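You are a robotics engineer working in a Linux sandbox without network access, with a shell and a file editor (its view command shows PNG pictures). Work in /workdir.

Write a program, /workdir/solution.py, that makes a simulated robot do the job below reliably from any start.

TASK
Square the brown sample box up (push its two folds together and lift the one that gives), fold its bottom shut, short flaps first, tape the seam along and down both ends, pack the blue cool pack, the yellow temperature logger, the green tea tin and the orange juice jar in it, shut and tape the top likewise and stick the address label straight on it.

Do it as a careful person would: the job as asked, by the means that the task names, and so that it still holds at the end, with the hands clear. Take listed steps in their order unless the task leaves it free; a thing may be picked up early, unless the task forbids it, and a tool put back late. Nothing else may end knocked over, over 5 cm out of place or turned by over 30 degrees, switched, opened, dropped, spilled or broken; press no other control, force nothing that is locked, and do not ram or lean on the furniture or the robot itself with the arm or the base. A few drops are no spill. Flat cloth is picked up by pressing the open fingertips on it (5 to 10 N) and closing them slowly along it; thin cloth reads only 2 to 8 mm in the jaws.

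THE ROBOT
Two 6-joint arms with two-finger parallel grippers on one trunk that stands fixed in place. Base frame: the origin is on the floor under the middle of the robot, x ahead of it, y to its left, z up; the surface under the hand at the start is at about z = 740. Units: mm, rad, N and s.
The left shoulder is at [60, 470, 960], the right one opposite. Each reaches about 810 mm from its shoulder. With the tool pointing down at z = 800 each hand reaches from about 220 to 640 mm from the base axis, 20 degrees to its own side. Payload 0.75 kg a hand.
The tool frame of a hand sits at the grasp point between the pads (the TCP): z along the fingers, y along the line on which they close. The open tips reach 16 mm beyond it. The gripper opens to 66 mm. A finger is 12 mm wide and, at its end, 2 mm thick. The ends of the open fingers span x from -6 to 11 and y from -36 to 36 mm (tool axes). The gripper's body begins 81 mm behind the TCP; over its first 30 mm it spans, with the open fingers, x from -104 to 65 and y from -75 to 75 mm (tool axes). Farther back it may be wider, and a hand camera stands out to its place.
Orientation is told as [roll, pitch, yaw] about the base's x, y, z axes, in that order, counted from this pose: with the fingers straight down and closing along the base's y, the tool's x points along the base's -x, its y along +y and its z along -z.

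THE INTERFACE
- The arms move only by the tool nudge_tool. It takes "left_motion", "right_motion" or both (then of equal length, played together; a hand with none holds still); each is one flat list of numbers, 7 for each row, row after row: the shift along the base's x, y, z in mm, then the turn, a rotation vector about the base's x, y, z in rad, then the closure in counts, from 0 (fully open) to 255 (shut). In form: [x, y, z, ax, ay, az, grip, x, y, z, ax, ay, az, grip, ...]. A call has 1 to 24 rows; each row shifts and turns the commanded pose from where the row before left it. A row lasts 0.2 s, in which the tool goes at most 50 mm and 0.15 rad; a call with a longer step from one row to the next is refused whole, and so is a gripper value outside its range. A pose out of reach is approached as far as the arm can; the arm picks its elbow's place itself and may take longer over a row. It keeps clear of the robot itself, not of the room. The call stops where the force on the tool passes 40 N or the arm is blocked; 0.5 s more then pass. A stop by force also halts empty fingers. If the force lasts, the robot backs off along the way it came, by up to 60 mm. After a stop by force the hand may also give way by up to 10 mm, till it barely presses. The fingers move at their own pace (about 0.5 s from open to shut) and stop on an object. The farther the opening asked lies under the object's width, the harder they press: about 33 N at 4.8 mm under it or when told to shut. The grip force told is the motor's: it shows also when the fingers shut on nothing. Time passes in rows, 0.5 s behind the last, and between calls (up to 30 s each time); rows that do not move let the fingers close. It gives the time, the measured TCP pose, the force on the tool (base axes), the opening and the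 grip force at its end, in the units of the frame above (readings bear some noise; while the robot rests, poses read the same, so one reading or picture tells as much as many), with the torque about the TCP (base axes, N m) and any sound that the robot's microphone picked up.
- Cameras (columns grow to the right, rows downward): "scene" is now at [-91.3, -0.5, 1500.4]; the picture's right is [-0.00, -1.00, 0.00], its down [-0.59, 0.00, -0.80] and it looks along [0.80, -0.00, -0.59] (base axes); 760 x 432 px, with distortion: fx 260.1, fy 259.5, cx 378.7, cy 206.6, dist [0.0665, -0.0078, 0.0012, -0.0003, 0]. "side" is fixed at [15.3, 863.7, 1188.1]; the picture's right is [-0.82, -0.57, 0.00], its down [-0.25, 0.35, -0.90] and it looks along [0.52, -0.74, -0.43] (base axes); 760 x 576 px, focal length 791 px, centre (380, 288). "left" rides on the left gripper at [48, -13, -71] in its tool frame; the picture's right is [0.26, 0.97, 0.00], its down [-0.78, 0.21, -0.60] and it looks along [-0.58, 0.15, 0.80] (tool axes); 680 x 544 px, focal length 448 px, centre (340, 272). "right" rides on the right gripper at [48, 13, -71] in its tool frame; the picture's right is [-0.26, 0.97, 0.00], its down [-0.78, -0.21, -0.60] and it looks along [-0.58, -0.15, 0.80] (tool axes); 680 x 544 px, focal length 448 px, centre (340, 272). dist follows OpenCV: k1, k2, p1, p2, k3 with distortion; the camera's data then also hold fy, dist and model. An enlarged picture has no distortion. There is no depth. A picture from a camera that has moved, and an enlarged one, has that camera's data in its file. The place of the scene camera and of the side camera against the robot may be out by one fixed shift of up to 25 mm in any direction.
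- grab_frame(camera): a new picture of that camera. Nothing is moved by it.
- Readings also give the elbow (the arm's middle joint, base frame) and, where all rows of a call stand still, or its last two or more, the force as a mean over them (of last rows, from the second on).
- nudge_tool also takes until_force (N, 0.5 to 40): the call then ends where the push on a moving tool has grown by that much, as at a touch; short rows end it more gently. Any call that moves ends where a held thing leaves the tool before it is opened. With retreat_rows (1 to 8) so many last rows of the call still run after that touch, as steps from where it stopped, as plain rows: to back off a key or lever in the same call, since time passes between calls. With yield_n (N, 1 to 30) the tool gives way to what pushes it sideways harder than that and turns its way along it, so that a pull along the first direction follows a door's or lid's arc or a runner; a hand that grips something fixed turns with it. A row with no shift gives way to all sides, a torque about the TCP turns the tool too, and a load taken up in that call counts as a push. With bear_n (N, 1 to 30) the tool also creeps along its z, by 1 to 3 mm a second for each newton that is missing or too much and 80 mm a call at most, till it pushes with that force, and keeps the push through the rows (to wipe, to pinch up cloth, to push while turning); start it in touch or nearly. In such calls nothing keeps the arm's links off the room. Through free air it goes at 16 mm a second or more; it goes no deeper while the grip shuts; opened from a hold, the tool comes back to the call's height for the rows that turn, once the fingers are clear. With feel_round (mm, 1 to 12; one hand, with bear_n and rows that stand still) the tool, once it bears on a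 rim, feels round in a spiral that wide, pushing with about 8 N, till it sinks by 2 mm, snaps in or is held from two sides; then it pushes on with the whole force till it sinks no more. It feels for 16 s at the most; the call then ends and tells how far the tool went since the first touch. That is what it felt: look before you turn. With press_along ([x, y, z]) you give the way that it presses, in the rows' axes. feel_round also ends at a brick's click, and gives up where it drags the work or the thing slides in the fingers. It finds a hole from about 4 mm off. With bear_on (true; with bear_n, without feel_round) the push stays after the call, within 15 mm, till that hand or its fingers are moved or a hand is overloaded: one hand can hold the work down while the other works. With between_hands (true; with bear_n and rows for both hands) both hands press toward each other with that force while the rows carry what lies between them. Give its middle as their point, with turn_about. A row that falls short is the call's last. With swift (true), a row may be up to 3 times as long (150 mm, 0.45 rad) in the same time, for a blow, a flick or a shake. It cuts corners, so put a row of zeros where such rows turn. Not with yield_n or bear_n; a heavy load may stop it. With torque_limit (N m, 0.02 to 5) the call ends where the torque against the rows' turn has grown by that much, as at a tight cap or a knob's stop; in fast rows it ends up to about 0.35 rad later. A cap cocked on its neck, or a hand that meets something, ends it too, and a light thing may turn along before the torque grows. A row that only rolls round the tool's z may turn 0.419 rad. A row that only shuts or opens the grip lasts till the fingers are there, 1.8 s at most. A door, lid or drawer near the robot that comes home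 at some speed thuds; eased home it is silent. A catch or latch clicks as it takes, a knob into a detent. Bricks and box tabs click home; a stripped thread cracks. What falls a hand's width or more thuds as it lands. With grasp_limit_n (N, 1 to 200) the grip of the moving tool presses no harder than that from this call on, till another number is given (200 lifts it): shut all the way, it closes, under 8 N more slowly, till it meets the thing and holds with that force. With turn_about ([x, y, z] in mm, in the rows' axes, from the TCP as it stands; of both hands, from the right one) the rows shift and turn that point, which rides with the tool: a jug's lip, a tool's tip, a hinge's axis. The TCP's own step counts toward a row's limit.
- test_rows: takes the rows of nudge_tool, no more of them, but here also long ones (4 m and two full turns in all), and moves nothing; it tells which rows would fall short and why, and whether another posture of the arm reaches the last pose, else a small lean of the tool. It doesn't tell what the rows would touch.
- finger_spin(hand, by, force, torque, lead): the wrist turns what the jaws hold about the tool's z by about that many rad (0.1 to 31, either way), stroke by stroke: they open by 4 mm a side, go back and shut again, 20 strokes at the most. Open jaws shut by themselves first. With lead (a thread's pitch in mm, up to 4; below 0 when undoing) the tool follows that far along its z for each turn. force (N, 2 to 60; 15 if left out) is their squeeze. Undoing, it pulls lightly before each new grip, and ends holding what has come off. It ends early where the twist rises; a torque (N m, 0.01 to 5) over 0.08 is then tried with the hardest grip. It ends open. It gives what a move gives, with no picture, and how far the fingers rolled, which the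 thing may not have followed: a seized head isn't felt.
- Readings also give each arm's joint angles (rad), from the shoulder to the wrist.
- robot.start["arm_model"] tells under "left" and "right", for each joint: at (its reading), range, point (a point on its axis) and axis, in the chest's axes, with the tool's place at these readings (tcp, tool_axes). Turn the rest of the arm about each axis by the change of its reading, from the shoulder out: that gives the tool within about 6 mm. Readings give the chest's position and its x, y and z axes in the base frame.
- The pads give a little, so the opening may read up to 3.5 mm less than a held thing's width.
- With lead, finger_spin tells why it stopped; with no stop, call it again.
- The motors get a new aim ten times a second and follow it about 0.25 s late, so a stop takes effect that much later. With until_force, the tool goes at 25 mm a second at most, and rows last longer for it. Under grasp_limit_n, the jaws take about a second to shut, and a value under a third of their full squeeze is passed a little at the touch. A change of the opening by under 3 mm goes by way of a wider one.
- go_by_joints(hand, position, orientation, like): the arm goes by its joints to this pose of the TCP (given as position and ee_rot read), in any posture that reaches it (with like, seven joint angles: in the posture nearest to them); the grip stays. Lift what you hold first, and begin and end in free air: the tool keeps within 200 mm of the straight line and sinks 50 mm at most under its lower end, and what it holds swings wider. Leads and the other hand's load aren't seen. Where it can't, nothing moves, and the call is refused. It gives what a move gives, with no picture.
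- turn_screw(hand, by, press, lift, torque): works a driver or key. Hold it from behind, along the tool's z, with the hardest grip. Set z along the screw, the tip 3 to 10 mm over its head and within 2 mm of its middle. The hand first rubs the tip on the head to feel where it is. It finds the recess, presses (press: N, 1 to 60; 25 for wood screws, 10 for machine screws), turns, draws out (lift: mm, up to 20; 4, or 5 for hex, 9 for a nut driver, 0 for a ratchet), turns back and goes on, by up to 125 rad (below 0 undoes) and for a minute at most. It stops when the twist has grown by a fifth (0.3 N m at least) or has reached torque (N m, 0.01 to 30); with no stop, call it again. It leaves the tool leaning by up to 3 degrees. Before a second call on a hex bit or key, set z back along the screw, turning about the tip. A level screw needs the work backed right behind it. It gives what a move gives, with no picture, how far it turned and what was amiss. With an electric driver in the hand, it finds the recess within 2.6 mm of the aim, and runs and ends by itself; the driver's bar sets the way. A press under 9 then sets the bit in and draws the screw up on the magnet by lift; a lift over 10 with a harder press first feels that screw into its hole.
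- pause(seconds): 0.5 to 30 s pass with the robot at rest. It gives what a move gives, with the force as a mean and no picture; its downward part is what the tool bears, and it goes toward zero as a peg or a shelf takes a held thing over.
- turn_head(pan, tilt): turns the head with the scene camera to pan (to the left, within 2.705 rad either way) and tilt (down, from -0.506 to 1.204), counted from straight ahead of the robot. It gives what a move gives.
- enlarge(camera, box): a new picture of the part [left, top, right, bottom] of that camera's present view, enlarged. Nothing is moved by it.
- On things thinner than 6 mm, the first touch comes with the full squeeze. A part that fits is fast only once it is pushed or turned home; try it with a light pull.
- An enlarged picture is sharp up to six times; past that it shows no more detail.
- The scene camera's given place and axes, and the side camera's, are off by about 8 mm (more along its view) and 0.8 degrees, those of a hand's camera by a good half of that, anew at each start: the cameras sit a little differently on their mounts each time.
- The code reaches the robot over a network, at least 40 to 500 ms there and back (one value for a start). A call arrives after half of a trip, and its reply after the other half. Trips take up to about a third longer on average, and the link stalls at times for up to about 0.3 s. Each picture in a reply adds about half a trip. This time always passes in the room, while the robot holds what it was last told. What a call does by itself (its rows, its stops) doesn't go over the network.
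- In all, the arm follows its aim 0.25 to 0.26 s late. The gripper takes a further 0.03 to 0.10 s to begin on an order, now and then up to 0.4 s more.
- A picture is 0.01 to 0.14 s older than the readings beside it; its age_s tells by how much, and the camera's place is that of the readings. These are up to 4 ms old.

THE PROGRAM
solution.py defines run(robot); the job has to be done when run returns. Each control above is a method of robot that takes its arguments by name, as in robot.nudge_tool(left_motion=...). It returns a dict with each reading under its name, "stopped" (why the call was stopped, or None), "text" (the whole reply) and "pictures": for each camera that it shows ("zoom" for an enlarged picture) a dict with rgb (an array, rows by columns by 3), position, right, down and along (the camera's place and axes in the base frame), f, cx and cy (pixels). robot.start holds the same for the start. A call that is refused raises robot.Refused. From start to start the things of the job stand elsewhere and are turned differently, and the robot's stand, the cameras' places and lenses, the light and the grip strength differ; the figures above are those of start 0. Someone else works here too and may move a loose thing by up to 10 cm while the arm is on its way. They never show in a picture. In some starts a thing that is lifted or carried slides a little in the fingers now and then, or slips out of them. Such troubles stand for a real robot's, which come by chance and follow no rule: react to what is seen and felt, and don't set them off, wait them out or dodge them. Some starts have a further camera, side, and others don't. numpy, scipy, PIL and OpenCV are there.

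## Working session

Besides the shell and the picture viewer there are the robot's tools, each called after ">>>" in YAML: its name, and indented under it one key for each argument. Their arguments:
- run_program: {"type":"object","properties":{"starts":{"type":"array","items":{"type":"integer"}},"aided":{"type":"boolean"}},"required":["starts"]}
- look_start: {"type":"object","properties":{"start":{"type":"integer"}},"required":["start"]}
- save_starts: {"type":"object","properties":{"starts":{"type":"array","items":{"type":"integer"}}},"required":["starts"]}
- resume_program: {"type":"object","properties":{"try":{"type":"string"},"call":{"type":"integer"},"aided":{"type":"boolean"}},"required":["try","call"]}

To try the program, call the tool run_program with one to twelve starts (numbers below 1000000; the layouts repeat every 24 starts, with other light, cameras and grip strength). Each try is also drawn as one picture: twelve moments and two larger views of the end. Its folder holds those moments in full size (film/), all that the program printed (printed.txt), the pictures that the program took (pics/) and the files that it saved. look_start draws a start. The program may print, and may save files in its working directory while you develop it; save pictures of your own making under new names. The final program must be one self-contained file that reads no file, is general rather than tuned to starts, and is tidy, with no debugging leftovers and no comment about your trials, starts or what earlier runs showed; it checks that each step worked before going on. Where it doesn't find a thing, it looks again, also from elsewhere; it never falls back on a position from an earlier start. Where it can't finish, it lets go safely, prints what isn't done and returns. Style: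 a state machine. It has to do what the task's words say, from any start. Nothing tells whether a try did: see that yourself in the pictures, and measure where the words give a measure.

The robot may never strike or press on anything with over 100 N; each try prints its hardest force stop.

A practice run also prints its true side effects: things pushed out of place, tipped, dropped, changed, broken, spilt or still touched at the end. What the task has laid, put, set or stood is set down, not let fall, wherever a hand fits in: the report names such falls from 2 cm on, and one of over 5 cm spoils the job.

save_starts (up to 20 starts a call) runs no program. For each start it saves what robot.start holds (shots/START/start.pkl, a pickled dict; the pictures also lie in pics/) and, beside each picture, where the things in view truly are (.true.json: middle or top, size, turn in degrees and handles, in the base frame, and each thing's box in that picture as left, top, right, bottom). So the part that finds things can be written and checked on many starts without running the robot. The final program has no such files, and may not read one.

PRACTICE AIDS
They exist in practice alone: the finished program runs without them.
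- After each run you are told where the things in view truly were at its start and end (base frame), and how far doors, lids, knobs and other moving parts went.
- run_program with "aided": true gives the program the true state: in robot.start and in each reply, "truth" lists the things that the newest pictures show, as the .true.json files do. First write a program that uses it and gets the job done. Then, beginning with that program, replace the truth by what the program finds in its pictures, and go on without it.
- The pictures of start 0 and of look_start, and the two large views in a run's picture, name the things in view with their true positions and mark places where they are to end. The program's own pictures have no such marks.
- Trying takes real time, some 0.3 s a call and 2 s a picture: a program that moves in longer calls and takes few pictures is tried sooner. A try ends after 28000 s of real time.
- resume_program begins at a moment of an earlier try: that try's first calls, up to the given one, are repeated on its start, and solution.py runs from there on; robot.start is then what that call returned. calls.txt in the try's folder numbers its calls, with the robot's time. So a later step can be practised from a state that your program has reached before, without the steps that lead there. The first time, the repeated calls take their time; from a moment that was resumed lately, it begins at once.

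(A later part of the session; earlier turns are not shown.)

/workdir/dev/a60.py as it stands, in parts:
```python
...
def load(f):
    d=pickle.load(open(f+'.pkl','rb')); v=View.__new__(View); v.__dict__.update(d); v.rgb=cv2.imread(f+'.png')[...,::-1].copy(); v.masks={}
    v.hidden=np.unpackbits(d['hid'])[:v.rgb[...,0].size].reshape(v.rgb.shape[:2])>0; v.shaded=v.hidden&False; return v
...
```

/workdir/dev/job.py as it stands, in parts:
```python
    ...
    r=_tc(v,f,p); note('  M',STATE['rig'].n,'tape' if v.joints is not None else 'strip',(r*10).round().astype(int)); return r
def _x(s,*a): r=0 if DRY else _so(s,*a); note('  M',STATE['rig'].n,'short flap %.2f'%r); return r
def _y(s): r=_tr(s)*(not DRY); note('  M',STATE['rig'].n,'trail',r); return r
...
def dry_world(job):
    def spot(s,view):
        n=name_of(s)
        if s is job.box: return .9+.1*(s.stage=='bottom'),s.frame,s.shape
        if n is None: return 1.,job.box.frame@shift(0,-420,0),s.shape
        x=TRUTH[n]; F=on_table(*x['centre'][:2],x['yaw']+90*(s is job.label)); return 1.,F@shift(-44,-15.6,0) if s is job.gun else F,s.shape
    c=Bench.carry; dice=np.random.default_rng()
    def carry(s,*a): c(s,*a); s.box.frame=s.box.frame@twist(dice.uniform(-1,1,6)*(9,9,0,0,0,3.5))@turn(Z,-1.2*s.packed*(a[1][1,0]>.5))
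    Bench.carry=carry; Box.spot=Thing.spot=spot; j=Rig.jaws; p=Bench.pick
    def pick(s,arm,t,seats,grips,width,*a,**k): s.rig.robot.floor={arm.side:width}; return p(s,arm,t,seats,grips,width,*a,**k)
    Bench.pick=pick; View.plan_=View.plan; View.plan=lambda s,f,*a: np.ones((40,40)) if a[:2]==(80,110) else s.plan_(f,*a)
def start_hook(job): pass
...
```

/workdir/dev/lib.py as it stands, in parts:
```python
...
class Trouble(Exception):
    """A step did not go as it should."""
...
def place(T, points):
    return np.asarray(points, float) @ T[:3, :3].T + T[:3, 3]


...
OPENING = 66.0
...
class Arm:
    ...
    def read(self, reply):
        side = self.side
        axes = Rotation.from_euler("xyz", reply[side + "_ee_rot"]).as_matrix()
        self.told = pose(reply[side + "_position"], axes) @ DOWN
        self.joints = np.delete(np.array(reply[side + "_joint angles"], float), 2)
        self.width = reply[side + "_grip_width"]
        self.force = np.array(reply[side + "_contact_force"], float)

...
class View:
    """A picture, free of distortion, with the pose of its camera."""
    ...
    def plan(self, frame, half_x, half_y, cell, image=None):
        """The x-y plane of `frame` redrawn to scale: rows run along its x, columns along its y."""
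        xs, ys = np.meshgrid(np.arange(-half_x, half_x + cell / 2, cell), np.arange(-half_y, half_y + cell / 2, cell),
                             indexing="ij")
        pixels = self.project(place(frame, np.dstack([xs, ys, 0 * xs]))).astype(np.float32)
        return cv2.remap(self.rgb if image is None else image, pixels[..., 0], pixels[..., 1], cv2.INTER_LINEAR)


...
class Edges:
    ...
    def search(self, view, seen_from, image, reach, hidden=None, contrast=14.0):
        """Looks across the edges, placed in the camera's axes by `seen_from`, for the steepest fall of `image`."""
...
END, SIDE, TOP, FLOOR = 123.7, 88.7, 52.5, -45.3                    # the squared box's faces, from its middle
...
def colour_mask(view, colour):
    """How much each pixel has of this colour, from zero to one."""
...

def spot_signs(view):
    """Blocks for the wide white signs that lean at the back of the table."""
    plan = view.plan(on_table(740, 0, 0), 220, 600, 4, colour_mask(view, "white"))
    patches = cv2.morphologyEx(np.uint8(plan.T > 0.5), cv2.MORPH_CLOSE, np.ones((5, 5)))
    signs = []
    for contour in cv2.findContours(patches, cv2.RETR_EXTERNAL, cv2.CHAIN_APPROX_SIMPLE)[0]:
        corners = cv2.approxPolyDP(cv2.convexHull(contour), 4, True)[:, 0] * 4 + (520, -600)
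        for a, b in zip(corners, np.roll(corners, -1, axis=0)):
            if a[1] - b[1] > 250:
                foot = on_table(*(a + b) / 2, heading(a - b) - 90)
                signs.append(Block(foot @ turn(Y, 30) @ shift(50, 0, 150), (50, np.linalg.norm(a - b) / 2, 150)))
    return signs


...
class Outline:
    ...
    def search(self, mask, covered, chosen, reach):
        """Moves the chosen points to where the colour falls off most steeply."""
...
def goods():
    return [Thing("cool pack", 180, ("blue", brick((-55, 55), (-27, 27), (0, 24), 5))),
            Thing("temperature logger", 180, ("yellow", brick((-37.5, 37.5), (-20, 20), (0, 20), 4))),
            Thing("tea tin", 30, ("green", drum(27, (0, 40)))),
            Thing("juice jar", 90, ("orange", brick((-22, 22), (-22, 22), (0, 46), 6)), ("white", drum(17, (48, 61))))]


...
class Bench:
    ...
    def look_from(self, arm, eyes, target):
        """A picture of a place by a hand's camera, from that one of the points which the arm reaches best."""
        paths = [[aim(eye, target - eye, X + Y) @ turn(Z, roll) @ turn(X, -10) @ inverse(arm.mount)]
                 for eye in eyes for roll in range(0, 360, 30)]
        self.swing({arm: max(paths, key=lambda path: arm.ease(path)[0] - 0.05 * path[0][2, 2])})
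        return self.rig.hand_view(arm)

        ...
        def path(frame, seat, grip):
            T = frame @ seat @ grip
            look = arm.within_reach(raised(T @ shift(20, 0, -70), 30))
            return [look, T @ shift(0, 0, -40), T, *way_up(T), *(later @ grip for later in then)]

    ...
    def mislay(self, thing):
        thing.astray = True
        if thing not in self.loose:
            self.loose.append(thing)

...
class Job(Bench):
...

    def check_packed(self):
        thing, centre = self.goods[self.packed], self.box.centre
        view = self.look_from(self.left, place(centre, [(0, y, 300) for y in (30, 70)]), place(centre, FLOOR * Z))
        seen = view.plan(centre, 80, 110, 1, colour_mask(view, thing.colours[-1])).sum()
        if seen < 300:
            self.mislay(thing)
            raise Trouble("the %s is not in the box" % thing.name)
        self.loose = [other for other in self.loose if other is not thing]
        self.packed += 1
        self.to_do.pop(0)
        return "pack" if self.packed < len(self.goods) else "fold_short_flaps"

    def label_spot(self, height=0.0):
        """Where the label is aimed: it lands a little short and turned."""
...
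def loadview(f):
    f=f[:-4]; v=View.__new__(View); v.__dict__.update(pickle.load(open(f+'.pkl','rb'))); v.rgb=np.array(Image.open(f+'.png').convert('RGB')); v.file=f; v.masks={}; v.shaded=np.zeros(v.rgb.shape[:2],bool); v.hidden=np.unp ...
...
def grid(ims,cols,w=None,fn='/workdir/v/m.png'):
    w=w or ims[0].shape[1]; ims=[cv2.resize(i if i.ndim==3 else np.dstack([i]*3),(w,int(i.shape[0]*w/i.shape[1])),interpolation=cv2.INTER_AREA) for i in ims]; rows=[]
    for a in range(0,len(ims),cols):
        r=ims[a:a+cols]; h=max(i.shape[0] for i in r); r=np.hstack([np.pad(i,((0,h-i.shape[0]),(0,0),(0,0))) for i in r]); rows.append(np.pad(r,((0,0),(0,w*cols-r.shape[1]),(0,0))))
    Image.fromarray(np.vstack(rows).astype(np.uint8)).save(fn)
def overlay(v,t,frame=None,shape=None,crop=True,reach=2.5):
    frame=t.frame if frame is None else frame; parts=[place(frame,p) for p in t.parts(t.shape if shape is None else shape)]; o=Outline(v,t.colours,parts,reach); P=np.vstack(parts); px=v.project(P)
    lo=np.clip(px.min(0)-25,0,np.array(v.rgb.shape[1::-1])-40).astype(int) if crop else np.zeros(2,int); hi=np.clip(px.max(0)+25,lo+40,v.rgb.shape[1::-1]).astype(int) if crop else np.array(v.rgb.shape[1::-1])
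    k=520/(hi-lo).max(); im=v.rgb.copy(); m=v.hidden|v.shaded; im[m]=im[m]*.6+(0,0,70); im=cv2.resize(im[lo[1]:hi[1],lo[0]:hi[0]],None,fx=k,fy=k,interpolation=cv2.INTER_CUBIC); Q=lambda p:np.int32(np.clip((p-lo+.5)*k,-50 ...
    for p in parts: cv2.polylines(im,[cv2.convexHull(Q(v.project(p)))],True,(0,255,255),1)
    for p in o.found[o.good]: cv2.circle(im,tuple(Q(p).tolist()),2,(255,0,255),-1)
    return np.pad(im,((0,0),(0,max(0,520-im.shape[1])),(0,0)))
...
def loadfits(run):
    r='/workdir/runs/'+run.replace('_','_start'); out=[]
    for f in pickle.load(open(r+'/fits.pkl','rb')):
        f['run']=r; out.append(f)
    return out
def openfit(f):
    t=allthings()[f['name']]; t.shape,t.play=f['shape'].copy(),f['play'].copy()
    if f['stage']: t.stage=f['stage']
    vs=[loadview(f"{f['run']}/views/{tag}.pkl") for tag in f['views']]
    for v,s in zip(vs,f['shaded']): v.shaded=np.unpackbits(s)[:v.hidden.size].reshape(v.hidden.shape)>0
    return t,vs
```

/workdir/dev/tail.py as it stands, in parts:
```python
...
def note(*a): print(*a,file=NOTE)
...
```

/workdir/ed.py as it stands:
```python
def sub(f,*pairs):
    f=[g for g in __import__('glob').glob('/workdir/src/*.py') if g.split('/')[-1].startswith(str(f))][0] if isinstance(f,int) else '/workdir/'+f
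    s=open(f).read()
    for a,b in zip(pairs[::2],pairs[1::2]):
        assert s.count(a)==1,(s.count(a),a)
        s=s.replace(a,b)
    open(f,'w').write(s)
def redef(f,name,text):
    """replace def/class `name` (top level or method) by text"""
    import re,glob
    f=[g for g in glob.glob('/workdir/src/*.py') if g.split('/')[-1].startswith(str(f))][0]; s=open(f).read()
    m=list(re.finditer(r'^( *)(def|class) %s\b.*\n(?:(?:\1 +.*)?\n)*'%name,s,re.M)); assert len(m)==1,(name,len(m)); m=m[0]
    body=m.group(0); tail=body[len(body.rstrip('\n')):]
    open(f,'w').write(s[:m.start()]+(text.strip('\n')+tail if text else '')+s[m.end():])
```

View /workdir/v/m.png

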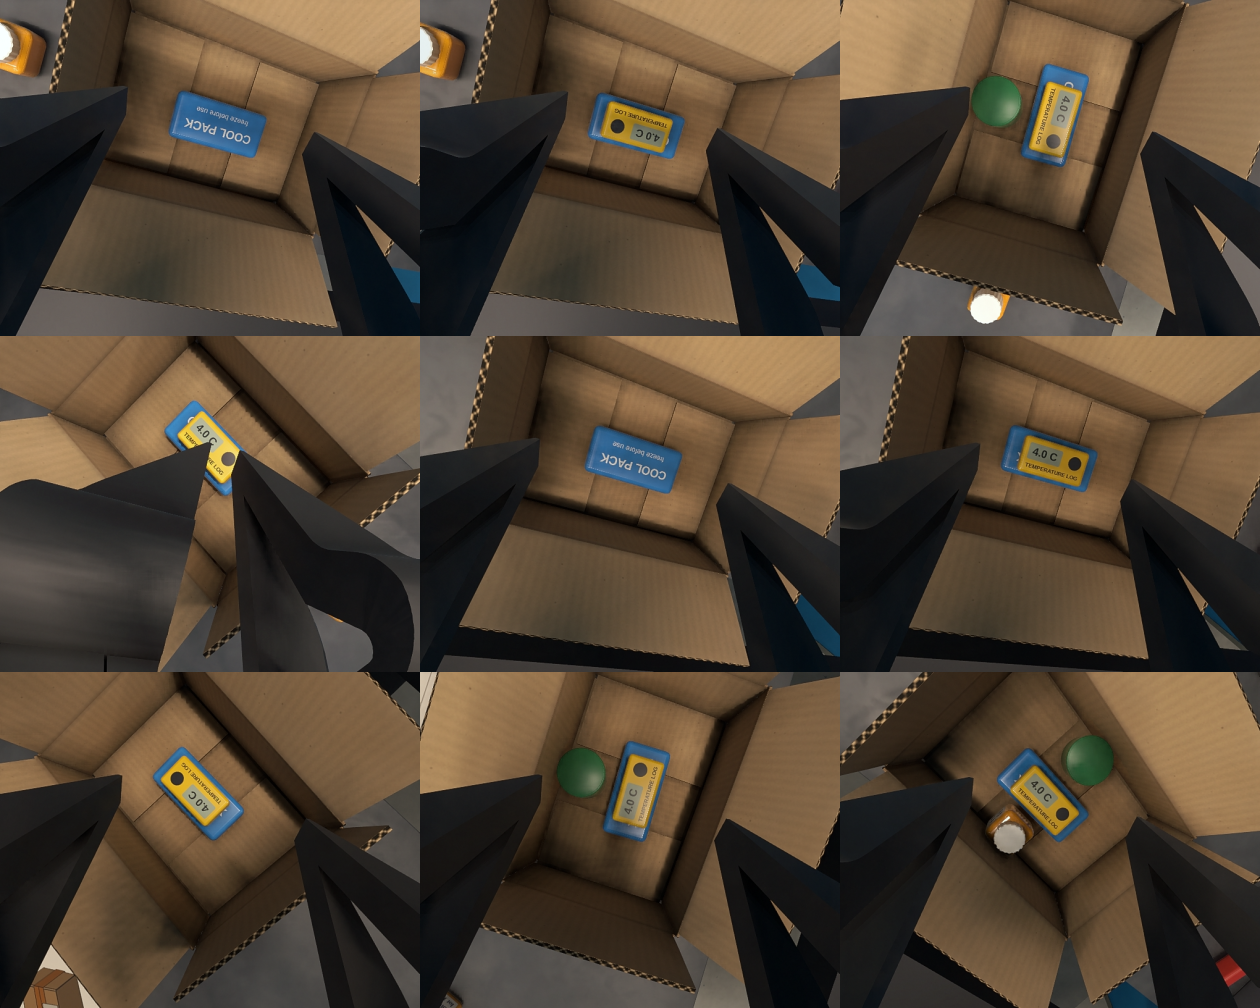

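```bash
cd /workdir && cat > dev/a82.py <<'E'
import sys; sys.path.insert(0,'/workdir/dev')
from lib import *
data=pickle.load(open('/workdir/dev/packed.pkl','rb')); G=goods()
last=None
for name,n,k,C,f in data:
    v=loadview(f); o=[]
    P=[np.uint8(v.plan(C,80,110,1,colour_mask(v,t.colours[-1]))>.5) for t in G]
    P=[cv2.morphologyEx(p,cv2.MORPH_OPEN,np.ones((3,3))) for p in P]
    flat=cv2.dilate(cv2.morphologyEx(P[0]|P[1],cv2.MORPH_CLOSE,np.ones((31,31))),np.ones((9,9)))
    P[3]=cv2.morphologyEx(P[3]*(1-flat)*(1-cv2.dilate(P[2],np.ones((21,21)))),cv2.MORPH_OPEN,np.ones((7,7)))
    o=[int(p.sum()) for p in P]
    if name!=last: print('\n',name,end=' '); last=name
    print(k,o,end=' ')
E
python3 dev/a82.py; ./lg 056_2 303 318 | cut -c1-170
```

```text
 055_2 0 [4097, 0, 0, 0] 1 [1533, 1869, 0, 0] 2 [1543, 1132, 1831, 0] 3 [1746, 1924, 2026, 897] 
 055_6 0 [4037, 0, 0, 0] 1 [1643, 1992, 0, 0] 2 [1536, 1160, 1977, 0] 3 [1729, 2055, 2078, 980] 
 055_7 0 [4062, 0, 0, 0] 1 [1570, 2017, 0, 0] 2 [1382, 1397, 1943, 0] 3 [1598, 2063, 2082, 928] 
 055_9 0 [4102, 0, 0, 0] 1 [1618, 2157, 0, 0] 2 [1398, 1862, 1901, 0] 3 [1612, 2215, 2062, 859] 
 056_10 0 [4158, 0, 0, 0] 1 [1635, 2030, 0, 0] 2 [1471, 1637, 1713, 0] 3 [590, 441, 0, 0] 
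 056_12 0 [4077, 0, 0, 0] 1 [1408, 2025, 0, 0] 2 [1304, 1345, 1868, 0] 3 [1542, 2158, 2073, 916] 
 056_13 0 [0, 0, 0, 0] 0 [4040, 0, 0, 0] 1 [1551, 1773, 0, 0] 2 [1263, 718, 2024, 122] 3 [1608, 1962, 2075, 854] 
 056_14 0 [4049, 0, 0, 0] 1 [1595, 2087, 0, 0] 2 [1337, 1800, 2016, 0] 3 [1527, 2229, 2096, 863] 
 056_19 0 [3969, 0, 0, 0] 1 [3883, 0, 0, 0] 1 [1555, 2039, 0, 0] 2 [1452, 1764, 2017, 0] 3 [1638, 2134, 2084, 943] 
 056_2 0 [4075, 0, 0, 0] 1 [1653, 1878, 0, 0] 2 [1620, 2172, 0, 0] 2 [1347, 1262, 1870, 0] 3 [1536, 2072, 2050, 893] 
 056_3 0 [0, 0, 0, 0] 0 [4076, 0, 0, 0] 1 [1579, 2022, 0, 0] 2 [1442, 1795, 2010, 0] 3 [1610, 2151, 2076, 897] 304 562 l tip [457.9   3.  829.7] off [-0.2 -2.   0.7] r[-0.1  0.2  0.1] F[-3.8  5.7  0.8] w51 q4 0.81 | r tip [ 291.4 -491.3 1055.9] off [-4.6 -1.3  1.9] r[-0.1 -0.4 -0.
305 563 l tip [458.5   5.5 826.4] off [ 0.4  0.5 -2.6] r[-0.   0.2  0.2] F[ 3.6 -5.2 -1.4] w51 q4 0.80 | r tip [ 291.4 -491.3 1055.9] off [-4.6 -1.3  1.9] r[-0.1 -0.4 -0.
306 564 l tip [457.7   6.3 826.5] off [-0.5  1.4 -2.5] r[ 0.6 -0.1 -0.1] F[ 3.1 -3.5 -2.4] w51 q4 0.81 | r tip [ 291.4 -491.3 1055.9] off [-4.6 -1.3  1.9] r[-0.1 -0.4 -0.
307 565 l tip [457.9   4.5 828.3] off [-0.2 -0.5 -0.7] r[0.1 0.2 0. ] F[-2.   0.6 -5.1] w51 q4 0.81 | r tip [ 291.4 -491.3 1055.9] off [-4.6 -1.3  1.9] r[-0.1 -0.4 -0.3] 
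308 566 l tip [466.2   2.8 813.6] off [-0.9 -1.8  4.6] r[-0.8 -0.1 -0.2] F[-5.9  6.3  1.9] w51 q4 0.77 | r tip [ 291.4 -491.3 1055.9] off [-4.6 -1.3  1.9] r[-0.1 -0.4 -0.
309 568 l tip [468.    4.4 786.7] off [ 0.9 -0.2  4.7] r[-0.4 -0.4  0. ] F[ 0.9 -1.8  2.9] w51 q4 0.72 | r tip [ 291.4 -491.3 1055.9] off [-4.6 -1.3  1.9] r[-0.1 -0.4 -0.
310 569 l tip [469.7   3.6 776.8] off [ 2.6 -1.  12.8] r[-0.6 -0.8 -0.2] F[-5.1  4.5  9.4] w51 q4 0.70 | r tip [ 291.4 -491.3 1055.9] off [-4.6 -1.3  1.9] r[-0.1 -0.4 -0.
311 571 l tip [469.9   5.6 803.1] off [-2.   1.3 -5.9] r[ 0.1  0.3 -0.2] F[-4.8  3.6 -2.7] w51 q4 0.77 | r tip [ 291.4 -491.3 1055.9] off [-4.6 -1.3  1.9] r[-0.1 -0.4 -0.
312 572 l tip [471.8   4.2 786.6] off [-0.1 -0.1  4.6] r[-0.5 -0.3  0.1] F[-0.1  0.   2.8] w51 q4 0.73 | r tip [ 291.4 -491.3 1055.9] off [-4.6 -1.3  1.9] r[-0.1 -0.4 -0.
313 574 l tip [474.2   2.7 777. ] off [ 2.3 -1.7 13. ] r[-0.9 -0.8 -0.1] F[-4.6  3.5 10.2] w51 q4 0.70 | r tip [ 291.4 -491.3 1056. ] off [-4.6 -1.3  2. ] r[-0.1 -0.4 -0.
314 576 l tip [474.2   4.9 803.1] off [-2.5  0.7 -5.9] r[ 0.2  0.5 -0.2] F[-4.2  3.9 -2.7] w51 q4 0.78 | r tip [ 291.4 -491.3 1056. ] off [-4.6 -1.3  2. ] r[-0.1 -0.4 -0.
315 577 l tip [476.7   3.1 786.4] off [-0.  -1.1  4.4] r[-0.8 -0.3  0.1] F[-0.4 -1.9  2.7] w51 q4 0.73 | r tip [ 291.4 -491.3 1056. ] off [-4.6 -1.3  2. ] r[-0.1 -0.4 -0.
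316 578 l tip [478.3   2.  776.8] off [ 1.5 -2.2 12.8] r[-1.2 -0.8 -0.1] F[-2.9  1.7  8.9] w51 q4 0.70 | r tip [ 291.4 -491.3 1056. ] off [-4.6 -1.3  2. ] r[-0.1 -0.4 -0.
317 580 l tip [478.3   1.6 776.7] off [ 1.6 -2.5 12.7] r[-1.2 -0.9 -0.1] F[-3.8  1.8 10.1] w51 q4 0.70 | r tip [ 296.2 -489.8 1120.4] off [ 0.2  0.2 -3.6] r[-0.   0.7 -0.
318 584 l tip [478.8   4.3 935.6] off [2.1 0.1 1.6] r[-0.2 -0.2  0.2] F[-0.9  0.5 -4.8] w51 q4 1.08 | r tip [ 296.8 -489.6 1121.2] off [ 0.8  0.4 -2.8] r[-0.   0.7 -0.1] 
```

```bash
cd /workdir && sed -n 108,132p runs/056_start2/notes.txt | cut -c1-220; ./lg 056_2 292 300 | cut -c1-100;  ./lg 056_2 336 360 | cut -c1-100
```

```text
== check_packed top call 267 t 500 cpu 31
== pack top call 270 t 505 cpu 31
  271 see temperature logger q 1.00  [516.8 206.9] -64.4  true off [ 0.4  0.4 10. ] yaw -0.3 tilt 0
  273 see temperature logger q 1.00  [517.2 207.1] -64.8  true off [ 0.5 -0.2 10. ] yaw 0.1 tilt 0
  279 see box q 0.92  [403.3   8.5] -2.6 [ 90.4 -23.5 -14.6   0.5   0.2] br[84.6  0.2 -0.5] ba[-88.6   1.7  -0.5] le[ -0.5 123.6  -0.5] bbf=90 btf=-34 bw=90 fbf=90 ftf=-34 lbf=90 lw=90
== check_packed top call 290 t 536 cpu 32
== pack top call 293 t 541 cpu 32
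  294 see tea tin q 0.92  [424.1 431.8] 3.8  true off [ 3.2  0.8 20. ] yaw -25.6 tilt 0
  296 see tea tin q 0.91  [424.3 431. ] 0.4  true off [ 2.9  1.8 20. ] yaw -22.2 tilt 0
  303 see box q 0.91  [403.1   8.4] -2.4 [ 90.2 -23.5 -14.4   0.5   0.3] br[84.7  0.2 -0.5] ba[-88.4   2.   -0.5] le[ -0.  123.7  -0.5] bbf=90 btf=-34 bw=90 fbf=90 ftf=-34 lbf=90 lw=90
  T 316 pack the tea tin does not go down into the box
== check_packed top call 327 t 604 cpu 33
  T 329 check_packed the tea tin is not in the box
== pack top call 333 t 616 cpu 33
  334 see tea tin q 0.92  [420.2 429. ] 8.5  true off [ 3.   0.4 20. ] yaw -29.2 tilt 0
  336 see tea tin q 0.91  [421.1 428.6] 11.3  true off [ 2.2  0.8 20. ] yaw -32.0 tilt 0
  343 see box q 0.85  [423.5   3.2] -3.8 [ 90.1 -23.1 -14.8   0.4   0.3] br[85.4  0.3 -0.5] ba[-89.    1.8  -0.5] le[  0.6 122.9  -0.5] bbf=90 btf=-34 bw=90 fbf=90 ftf=-33 lbf=90 lw=90
  345 see box q 0.86  [423.6   3. ] -3.9 [ 90.1 -23.  -15.    0.5   0.4] br[85.2  0.5 -0.5] ba[-89.1   1.9  -0.5] le[  0.3 123.   -0.5] bbf=90 btf=-34 bw=90 fbf=90 ftf=-33 lbf=90 lw=90
== check_packed top call 358 t 654 cpu 34
== pack top call 361 t 659 cpu 34
  362 see box q 0.85  [426.    2.8] -4.4 [ 90.2 -23.4 -15.4   0.7   0.3] br[84.9  0.4 -0.5] ba[-88.6   2.4  -0.5] le[ -0.1 123.2  -0.5] ri[  -3.6 -120.5   -0.5] bbf=90 btf=-34 bw=90 ftf=-33 lbf=90 lw=90 rw=90
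  367 see box q 0.82  [425.8   2.7] -4.5 [ 90.2 -24.3 -13.8   0.3   0.3] br[85.1  0.6 -0.5] ba[-88.4   2.3  -0.5] le[ -0.1 123.3  -0.5] ri[  -3.2 -120.4   -0.5] btf=-34 bw=90 ftf=-33 lbf=90 lw=90 rbf=90 rw=90
    370 press l 8N off [ 5.   8.6 -1.6] F [-10.2  22.3   1.2] r 8N off [ 2.  -3.5 -1.8] F [ -5.8 -19.9   2.6]
    376 press l 0N off [ 3.3  8.9 -4.3] F [ 2.7  4.3 -1.7] r 0N off [ 4.1 -4.2 -0.9] F [ -2.3 -10.8   3.1]
  378 see box q 0.90  [402.   41.1] -4.9 [ 90.2 -24.3  -5.9   1.9   0.2] br[85.4  1.3 -0.5] ba[-88.1   1.6  -0.5] le[ -0.8 123.3  -0.5] ri[  -3.  -120.5   -0.5] btf=-30 bw=90 ftf=-33 lbf=90 ltf=2 lw=90 rbf=90 rw=90
293 541 l tip [399.4  54.3 998.4] off [-0.8 -1.2 -0.2] r[-0.2 -0.2  0. ] F[-3.6  6.5 -1.6] w53 q4 1.
295 545 l tip [445.1 476.6 830.3] off [ 0.   1.9 -0.4] r[ 0.   0.  -0.3] F[ 2.1 -0.3  1.3] w66 q4 1.
297 547 l tip [431.9 444.3 784.4] off [ 0.  -0.1 -0.4] r[ 0.3 -0.1 -0.1] F[2.2 0.4 2.8] w66 q4 1.21 
298 549 l tip [422.  427.4 750.5] off [-0.1  0.4  0.4] r[-0.2  0.1 -0.2] F[1.6 0.9 1.8] w66 q4 1.11 
299 550 l tip [421.7 427.5 749.8] off [-0.3  0.5 -0.3] r[-0.2  0.2 -0.2] F[0.3 1.6 7.9] w50 q4 1.11 
300 553 l tip [422.6 428.9 860.7] off [0.6 1.8 0.6] r[-0.  -0.   0.3] F[-0.5 -1.4 -3.5] w51 q4 1.36 
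337 622 l tip [426.7 444.2 784.6] off [ 0.6  1.  -0.1] r[ 0.2  0.  -0.5] F[1.9 0.5 2.3] w64 q4 1.12 
338 623 l tip [419.6 423.2 749.3] off [-0.  -1.1 -0.8] r[ 0.2 -0.4 -0.1] F[ 2.6 -0.1  1.5] w64 q4 1.
339 625 l tip [419.5 422.9 749. ] off [-0.1 -1.4 -1.1] r[ 0.1 -0.4  0. ] F[0.9 0.2 4.7] w50 q4 1.00 
340 627 l tip [421.7 424.4 860.7] off [2.1 0.1 0.6] r[ 0.2 -0.5  0.3] F[ 0.3 -1.4 -5.1] w50 q4 1.26 
342 633 l tip [467.8  72.2 953. ] off [-0.9 -1.9  1.8] r[-0.5 -0.  -0.2] F[-0.5 -0.2  1.2] w50 q4 0.
344 635 l tip [489.8  68.3 950.9] off [ 0.9  1.1 -0.3] r[ 0.1 -0.   0.3] F[-6.6  7.2 -3.3] w50 q4 0.
346 637 l tip [481.7  -4.3 831.3] off [ 1.6 -1.9  3. ] r[ 0.1 -0.2  0.2] F[-6.6  7.4  0.7] w50 q4 0.
347 638 l tip [480.8  -3.2 826.7] off [ 0.7 -0.8 -1.5] r[-0.1  0.1  0.2] F[ 4.4 -7.3 -0.1] w50 q4 0.
348 639 l tip [480.6  -2.7 826.3] off [ 0.5 -0.4 -1.9] r[ 0.1 -0.1 -0.4] F[ 4.6 -7.5 -2.5] w50 q4 0.
349 640 l tip [478.3  -0.6 825.1] off [-1.8  1.8 -3.1] r[0.5 0.6 0.1] F[ 0.7  0.6 -4.4] w50 q4 0.85 
350 641 l tip [480.8  -3.3 829.4] off [ 0.7 -0.9  1.2] r[-0.2  0.   0.2] F[-0.2  1.6 -3.2] w50 q4 0.
351 643 l tip [488.   -3.9 813.1] off [-1.  -0.9  4.9] r[-0.3 -0.5 -0.3] F[-7.7  8.2  1.1] w50 q4 0.
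352 644 l tip [489.   -3.9 786.3] off [-0.  -0.9  5. ] r[-0.3 -0.4 -0.1] F[ 0.1 -1.8  2.1] w50 q4 0.
353 646 l tip [489.1  -2.4 766.9] off [-0.   0.6  3.7] r[ 0.  -0.2  0. ] F[-1.2  1.4  1.9] w50 q4 0.
354 647 l tip [489.7  -2.9 756.3] off [0.6 0.1 4.6] r[-0.  -0.3 -0. ] F[-7.4  8.8  2.3] w50 q4 0.73 
355 648 l tip [491.7  -5.  757. ] off [ 2.6 -2.   5.3] r[-0.8 -0.7 -0.1] F[ 1.2 -3.4  0.2] w64 q4 0.
356 650 l tip [472.1   2.6 783.1] off [-0.5 -0.1 -0.5] r[ 0.  -0.3 -0.1] F[ 6.1 -8.7 -3.7] w64 q4 0.
357 653 l tip [472.8  71.5 963.8] off [ 0.1 -1.2  0.2] r[-0.  -0.1  0.3] F[ 6.4 -8.  -0.9] w64 q4 0.
358 654 l tip [472.7  71.7 963.8] off [ 0.1 -1.   0.2] r[-0.  -0.1  0.3] F[ 5.7 -7.1 -1.1] w64 q4 0.
359 658 l tip [422.1  29.6 998.1] off [ 0.9 -0.2  2.3] r[-0.1 -0.3 -0.3] F[ 2.6 -2.6 -2.3] w64 q4 1.
```

```bash
cd /workdir && cat src/55_paths.py; cat tw
```

```text
# ---------------------------------------------------------------- where the hands go

SLIDE = 135.0                   # how far the box is slid to the right while it is squared
OFF_END = END + 12              # where the middle of the gun's roller is while it rolls on an end wall
GUN_GRIP = aim((5, 0, 31), -Z, -Y)


def tips(frame, at, along, closing, point=TIP):
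    """The tool pose that puts a point of the fingertips at a place given in `frame`."""
    return frame @ aim(at, along, closing) @ pose(-point)


def raised(T, height):
    return shift(0, 0, height) @ T


def on_flat_box(frame, sign, height=0.0):
    return tips(frame, (-20, sign * 150 - WIDTH / 2, 11 + height), (sin(15), 0, -cos(15)), Y)


def on_fold(frame, sign, angle, back=0.0):
    """A hand on the lying box when its corners have opened to `angle`.

    The left fingertips stand on the table and lean so that their corners meet the middle of the fold. The right
    hand has one finger behind its fold and the other just over the box.
    """
    frame = frame @ shift(0, sign * back, 0)
    if sign < 0:
        return on_right_wall(frame, angle, np.interp(angle, (2, 90, 132), (170, 161, 155)), np.interp(angle, (108, 132), (80, 66)))
    steep = min(65, 130 - angle)
    at = (0, LENGTH / 2 + 1, 10 * cos(steep) + np.interp(angle, (30, 45), (0, 4)))
    return tips(frame, at, (0, -cos(steep), -sin(steep)), X, vec(-1.3, 0, 16))


def on_right_wall(frame, angle, out=155.0, steep=66.0):
    off = np.interp(angle, (2, 90), (8, 4))
    at = (0, -LENGTH / 2 - out * cos(angle) - off * sin(angle), 3.7 + out * sin(angle) - off * cos(angle))
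    return tips(frame, at, (0, cos(steep), -sin(steep)), Y, vec(4, -33, 16))


def on_end(sign, height, roll, lean):
    """Fingertips on an end wall, in the box's axes. At no roll they stand side by side and a lean points them down."""
    return tips(shift(0, sign * END, height) @ turn(Y, roll), (0, 0, 0), (0, -sign * cos(lean), -sin(lean)), sign * X)


def standing_up(box, sign, station):
    """This and the next two give a list of the box's poses on its way, each with a hand's hold on it."""
    lifted, upright = raised(box.centre, 90), raised(station, HALF_TUBE - 1)
    poses = [box.centre, lifted, *between(lifted, raised(upright, 40), 3), upright]
    return [(B, on_end(sign, 0, 90, lean)) for B, lean in zip(poses, (28, 28, 20, 12, 4, 4))]


def shifting(box, sign, station):
    lift = 15 if box.stage == "bottom" else 0
    first, last = box.centre, station @ box.middle(box.shape)
    poses = [first, raised(first, lift), *between(raised(first, lift), raised(last, lift), 3), raised(last, -1)]
    return [(B, on_end(1, 25, 220, -65) if sign > 0 else on_end(-1, 22, -54, 54)) for B in poses]


def turning_over(box, sign, station):
    poses = [box.centre] + [raised(station, 178) @ turn(Y, angle) for angle in range(0, -181, -30)]
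    poses.append(raised(poses[-1], TOP - 179))
    return [(B, on_end(sign, -15, 180, lean)) for B, lean in zip(poses, (-35, -35, -15, 0, 0, 0, 15, 35, 35))]


def flap_point(hinge, angle, length, off):
    """How far out and up a point beside a flap's outer face lies when the flap is folded in by `angle`."""
    return hinge[0] - length * sin(angle) + off * cos(angle), hinge[1] + length * cos(angle) + off * sin(angle)


def on_short_flap(centre, sign, angle):
    out, up = flap_point(SHORT_HINGE, angle, 70, 3)
    steep = np.interp(angle, (0, 90, 150), (50, 70, 90))
    return tips(centre, (0, sign * (out - 2), up), (0, -sign * cos(steep), -sin(steep)), -sign * X, vec(-1.3, 0, 16))


def on_long_flap(centre, sign, angle):
    out, up = flap_point(LONG_HINGE, angle, np.interp(angle, (40, 90), (68, 62)), 6)
    return tips(centre @ shift(sign * out, 0, up) @ turn(Z, 25), (0, 0, 0), (-sign * cos(52), 0, -sin(52)), sign * Y)


def inside_long_flap(centre, sign, angle):
    out, up = flap_point(LONG_HINGE, angle, 62, -6)
    return tips(centre, (sign * out, sign * 10, up), (sign * np.interp(-angle, (0, 60), (0, 0.3)), -sign * 0.5, -0.87), sign * X)


def astride_seam(top, height):
    return tips(top, (40, 0, height), (-cos(55), 0, -sin(55)), Y)


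def beside_seam(top, height):
    return tips(top @ shift(-10, -68, height) @ turn(Z, 14), (0, 0, 0), (0, cos(45), -sin(45)), -X)


def gun_at(top, along, height, slope):
    """The gun's frame with its roller over the seam and its handle rising by `slope` from the way it goes.

    Where the handle lies flat it veers toward the shoulder, which cannot lift the gun at full stretch, and the gun is
    canted to keep the hand off the robot's plate. Where it is steep the gun is aimed a little aside, as the wrist gives.
    """
    nose, cant = vec(-cos(slope), 0, -sin(slope)), turn(X, np.interp(slope, (30, 60), (14, 0)), (0, 0, -22))
    aside, veer = np.interp(slope, (66, 80), (0, 6)), turn(Y, np.interp(slope, (30, 60, 100, 125), (9, 0, 0, 9)))
    return top @ cant @ pose((along, aside, height), np.column_stack([nose, np.cross(Y, nose), Y])) @ veer @ pose(-ROLLER)


def on_edge(T, aside):
    """The way up with the gun. Hanging flat it would swivel in the fingers, so it is rolled on edge on its nose."""
    level = pose(T[:3, 3]) @ turn(Z, heading(T[:, 0]))
    grip = turn(X, np.degrees(np.arcsin(T[2, 1]))) @ inverse(level) @ T
    return [level @ shift(0, aside + more, height) @ turn(Z, yaw) @ turn(X, roll) @ turn(Z, -dip) @ grip
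            for roll, dip, yaw, more, height in ((30, 0, 0, 0, 13), (58, 18, -3, 15, 66), (73, 18, -22, 15, 150))]


def straight_up(T):
    return [raised(T, 110)]


def item_grip(height, lean):
    return aim((0, 0, height), (-sin(lean), 0, -cos(lean)), -Y)


def label_grip(bearing):
    """A pinch on the label's overhanging corner, clear of the feeder's edge."""
    at = (np.interp(bearing, (45, 90), (-42, -50)), -21, LABEL_HEIGHT)
    return tips(np.eye(4), at, (cos(35) * cos(bearing), cos(35) * sin(bearing), -sin(35)), Z)
#!/usr/bin/env python3
# tw run_start first last [names..] : truth per call
import sys,pickle,glob
r=glob.glob('/workdir/runs/'+sys.argv[1].replace('_','_start'))[0]
for n,name,k,rep,pics in pickle.load(open(r+'/log.pkl','rb')):
    if int(sys.argv[2])<=n<=int(sys.argv[3]):
        T={t['name'].replace('brown sample box ',''):t for t in rep.get('truth',[])}
        s=' '.join(f"{''.join(w[0] for w in a.split())}={t['now']:.0f}" for a,t in sorted(T.items()) if 'now' in t and abs(t['now'])>.5)
        for w in sys.argv[4:] or ['sample box']:
            for a,t in T.items():
                if a.endswith(w): s+=f" | {w[-4:]} {[round(x) for x in t['centre']]} yaw {t['yaw']:.0f} tilt {t['tilt']}"
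        print(n,name[:5],'%.0f'%rep.get('time_s',0),s,rep.get('heard') or '')
```

```bash
cd /workdir && for r in runs/05[156]_*; do python3 - $r <<'E'
import sys,re
L=open(sys.argv[1]+'/notes.txt').read().split('\n'); out=[]; on=False
for l in L:
    if l.startswith('== pack'): on=True
    if on and l.startswith('== fold_long'): break
    if on:
        m=re.search(r'see box q \S+ +\[ *(\S+) +(\S+?) *\] (\S+)',l)
        if m: out.append('(%.0f,%.0f)'%(float(m[1]),float(m[2])))
        m=re.search(r'see (\w+) (pack|logger|tin|jar)',l)
        if m and (not out or out[-1]!=m[2]): out.append(m[2])
        if 'press l 8N' in l: out.append('carry')
print(sys.argv[1][5:],*out)
E
done; ./lg 056_2 301 304 | cut -c1-100
```

```text
051_start0 pack (401,7) logger (401,7) tin (401,7) (404,6) (404,7) carry (402,42) jar (402,42) (401,42) (401,42)
051_start1 pack (386,40) logger (386,40) tin (386,40) jar (389,39) (388,39) (388,39)
051_start2 pack
051_start4 pack (395,10) logger (395,10) tin (395,10) (397,9) (397,9) carry (394,42) jar (394,42) (393,42) (394,42)
051_start5 pack (383,8) logger (383,8) tin (383,8) (383,8) (383,8) carry (373,41) jar (373,41) (372,41) (372,41)
051_start6 pack (404,9) logger (404,9) tin (404,9) (404,9) (404,9) carry (405,42) jar (404,42) (402,42) (403,42)
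051_start7 pack (380,9) logger (381,9) tin (381,8) jar (383,8) (379,8) (379,8)
055_start14
055_start19
055_start2 pack (407,9) logger (407,9) tin (407,9) (410,8) (410,8) carry (403,41) jar (403,41) (403,41) (403,41)
055_start3
055_start6 pack (403,10) logger (403,10) tin (403,10) (404,10) (404,10) carry (406,42) jar (405,42) (405,42) (405,42)
055_start7 pack (381,10) logger (381,10) tin (381,10) jar (385,9) (384,9) (384,9)
055_start9 pack (371,-11) logger (371,-11) tin (371,-11) (372,-11) jar (372,-11) (368,-11) (369,-11)
056_start10 pack (377,-2) logger (377,-2) tin (377,-2) (377,-2) jar (377,-2) (378,-2)
056_start11
056_start12 pack (382,9) logger (382,9) tin (382,9) jar (386,8) (383,9) (383,9)
056_start13 pack (378,9) logger (378,9) tin (378,9) jar (379,9) (377,9) (377,9)
056_start14 pack (363,49) logger (363,49) tin (363,49) jar (366,49) (364,49) (364,50)
056_start19 pack (372,51) logger (372,51) tin (372,51) jar (373,50) (372,50) (373,50)
056_start2 pack (403,8) logger (403,8) tin (403,8) tin (424,3) (424,3) (426,3) (426,3) carry (402,41) jar (402,41) (402,41) (402,41)
056_start3 pack (379,20) logger (379,20) tin (379,20) jar (379,20) (378,20) (378,20)
302 559 l tip [466.4  73.3 955.3] off [-0.9 -1.3  3.3] r[-0.7 -0.2 -0.1] F[ 1.  -1.6  1.6] w51 q4 0.
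304 562 l tip [457.9   3.  829.7] off [-0.2 -2.   0.7] r[-0.1  0.2  0.1] F[-3.8  5.7  0.8] w51 q4 0.
```

```bash
cd /workdir && python3 - <<'E'
from ed import *
redef(60,'check_packed','''
    def check_packed(self):
        thing, centre = self.goods[self.packed], self.box.centre
        self.left.opening = OPENING
        views = (self.look_from(self.left, place(centre, [(x, y, 300) for y in (30, 70)]), place(centre, (x, 0, FLOOR))) for x in (0, -50, 50))
        if not any(areas_in_box(view, centre)[self.packed] > 300 for view in views):
            self.mislay(thing)
            raise Trouble("the %s is not in the box" % thing.name)
        self.loose = [other for other in self.loose if other is not thing]
        self.packed += 1
        self.to_do.pop(0)
        return "pack" if self.packed < len(self.goods) else "fold_short_flaps"
''')
sub(50,'''def spot_signs(view):''','''def areas_in_box(view, centre):
    """How much of each of the goods shows in the open box. The jar is told by its cap, which glare is not to pass for."""
    *coloured, pale = [np.uint8(view.plan(centre, 80, 110, 1, colour_mask(view, thing.colours[-1])) > 0.5) for thing in goods()]
    others = cv2.morphologyEx(cv2.medianBlur(sum(coloured), 5), cv2.MORPH_CLOSE, np.ones((31, 31)))
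    cap = cv2.morphologyEx(pale * (cv2.dilate(others, np.ones((11, 11))) == 0), cv2.MORPH_OPEN, np.ones((7, 7)))
    return [patch.sum() for patch in (*coloured, cap)]


def spot_signs(view):''')
sub('dev/job.py',"Bench.pick=pick; View.plan_=View.plan; View.plan=lambda s,f,*a: np.ones((40,40)) if a[:2]==(80,110) else s.plan_(f,*a)","Bench.pick=pick",
"def _x(s,*a):","_ab=areas_in_box\ndef areas_in_box(*a): r=[999]*4 if DRY else _ab(*a); note('  M',STATE['rig'].n,'in box',[int(x) for x in r]); return r\ndef _x(s,*a):")
E
./b dev/job.py; cat > dev/a82.py <<'E'
import sys; sys.path.insert(0,'/workdir/dev')
from lib import *
data=pickle.load(open('/workdir/dev/packed.pkl','rb')); G=goods()
print([(k,int(areas_in_box(loadview(f),C)[3])) for name,n,k,C,f in data if k>0])
E
python3 dev/a82.py
cat > dev/a84.py <<'E'
import sys; sys.path.insert(0,'/workdir/dev')
from lib import *
runs=[r.split('/')[-1].replace('_start','_') for r in sorted(glob.glob('/workdir/runs/05[56]_*')) if os.path.exists(r+'/fits.pkl')]
ims=[]
for r in runs:
    seen={}
    for f in loadfits(r):
        if f['name']=='juice jar' and f['state']=='pack': seen[f['n']]=f
    for f in list(seen.values())[:2]:
        t,vs=openfit(f); ims.append(overlay(vs[0],t,f['r'][1]))
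grid(ims[:12],4,320)
E
python3 dev/a84.py; grep -h "see juice" runs/05[56]_*/notes.txt | cut -c1-120 | head -24; python3 -c "
import json;print([t for t in json.load(open('shots/3/pics/000_scene.true.json')) if 'jar' in t['name']])" 2>&1 | cut -c1-400
```

```text
[(1, 0), (2, 0), (3, 897), (1, 0), (2, 0), (3, 980), (1, 0), (2, 0), (3, 928), (1, 0), (2, 0), (3, 859), (1, 0), (2, 0), (3, 0), (1, 0), (2, 0), (3, 916), (1, 0), (2, 122), (3, 854), (1, 0), (2, 0), (3, 863), (1, 0), (1, 0), (2, 0), (3, 943), (1, 0), (2, 0), (2, 0), (3, 893), (1, 0), (2, 0), (3, 897)]
  533 see juice jar q 0.68  [593.9 332.9] 43.9  true off [ 1.7 -2.6 30. ] yaw 15.3 tilt 0
  535 see juice jar q 0.96  [597.  332.8] -30.3  true off [ 0.3 -0.5 30. ] yaw -0.4 tilt 0
  408 see juice jar q 0.67  [557.6 250.6] 16.5  true off [ 0.1  0.4 30. ] yaw -7.9 tilt 0
  410 see juice jar q 0.89  [560.2 248.3] 12.2  true off [-2.   3.2 30. ] yaw -3.6 tilt 0
  344 see juice jar q 0.75  [471.3 246.4] 14.4  true off [ 1.8  0.6 30. ] yaw -7.6 tilt 0
  347 see juice jar q 0.00 LOST [471.3 246.4] 14.4  true off [-14.3  89.5  30. ] yaw -9.6 tilt 0
  349 see juice jar q 0.73  [433.9 328.3] 13.9  true off [ 1.4  0.9 30. ] yaw -9.0 tilt 0
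  352 see juice jar q 0.74  [436.  329.3] 3.5  true off [-0.9  0.3 30. ] yaw 1.4 tilt 0
  393 see juice jar q 0.85  [443.2 193. ] 20.8  true off [ 1.5 -0.9 30. ] yaw -2.0 tilt 0
  395 see juice jar q 0.97  [444.4 192. ] 18.8  true off [ 0.8  0.5 30. ] yaw 0.0 tilt 0
  397 see juice jar q 0.72  [391.6 214.7] 5.5  true off [ 2.7  0.4 30. ] yaw -11.2 tilt 0
  399 see juice jar q 0.89  [394.2 214.3] -0.6  true off [ 0.1  1.1 30. ] yaw -5.2 tilt 0
  326 see juice jar q 0.84  [423.9 272.9] 34.7  true off [ 1.7 -1.2 30. ] yaw -0.8 tilt 0
  328 see juice jar q 0.87  [425.5 274.7] 34.0  true off [-0.6 -1.8 30. ] yaw -0.2 tilt 0
  367 see juice jar q 0.83  [455.8 494.5] 40.7  true off [ 1.5 -0.4 30. ] yaw 4.5 tilt 0
  369 see juice jar q 0.78  [453.2 495.8] 45.4  true off [ 2.4 -3.3 30. ] yaw -0.2 tilt 0
  331 see juice jar q 0.66  [340.5 447. ] 33.4  true off [ 1.9 -0.7 30. ] yaw -9.3 tilt 0
  333 see juice jar q 0.77  [342.7 449. ] 22.8  true off [-0.8 -1.4 30. ] yaw 1.3 tilt 0
  355 see juice jar q 0.77  [324.8 546.9] 51.4  true off [ 0.2  0.  30. ] yaw 2.4 tilt 0
  357 see juice jar q 0.72  [322.4 547.8] 53.1  true off [ 1.  -2.4 30. ] yaw 0.7 tilt 0
  383 see juice jar q 0.68  [593.9 333.3] 43.8  true off [ 1.7 -2.6 30. ] yaw 15.4 tilt 0
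  385 see juice jar q 0.98  [596.6 333.3] -30.2  true off [ 0.7 -0.4 30. ] yaw -0.5 tilt 0
  342 see juice jar q 0.60  [401.9 361.2] 25.0  true off [ 1.8  0.1 30. ] yaw -10.9 tilt 0
  344 see juice jar q 0.74  [401.7 363.2] 13.5  true off [ 1.5 -1.5 30. ] yaw 0.6 tilt 0
Traceback (most recent call last):
  File "<string>", line 2, in <module>
    import json;print([t for t in json.load(open('shots/3/pics/000_scene.true.json')) if 'jar' in t['name']])
                                                                                                  ~^^^^^^^^
TypeError: string indices must be integers, not 'str'
```

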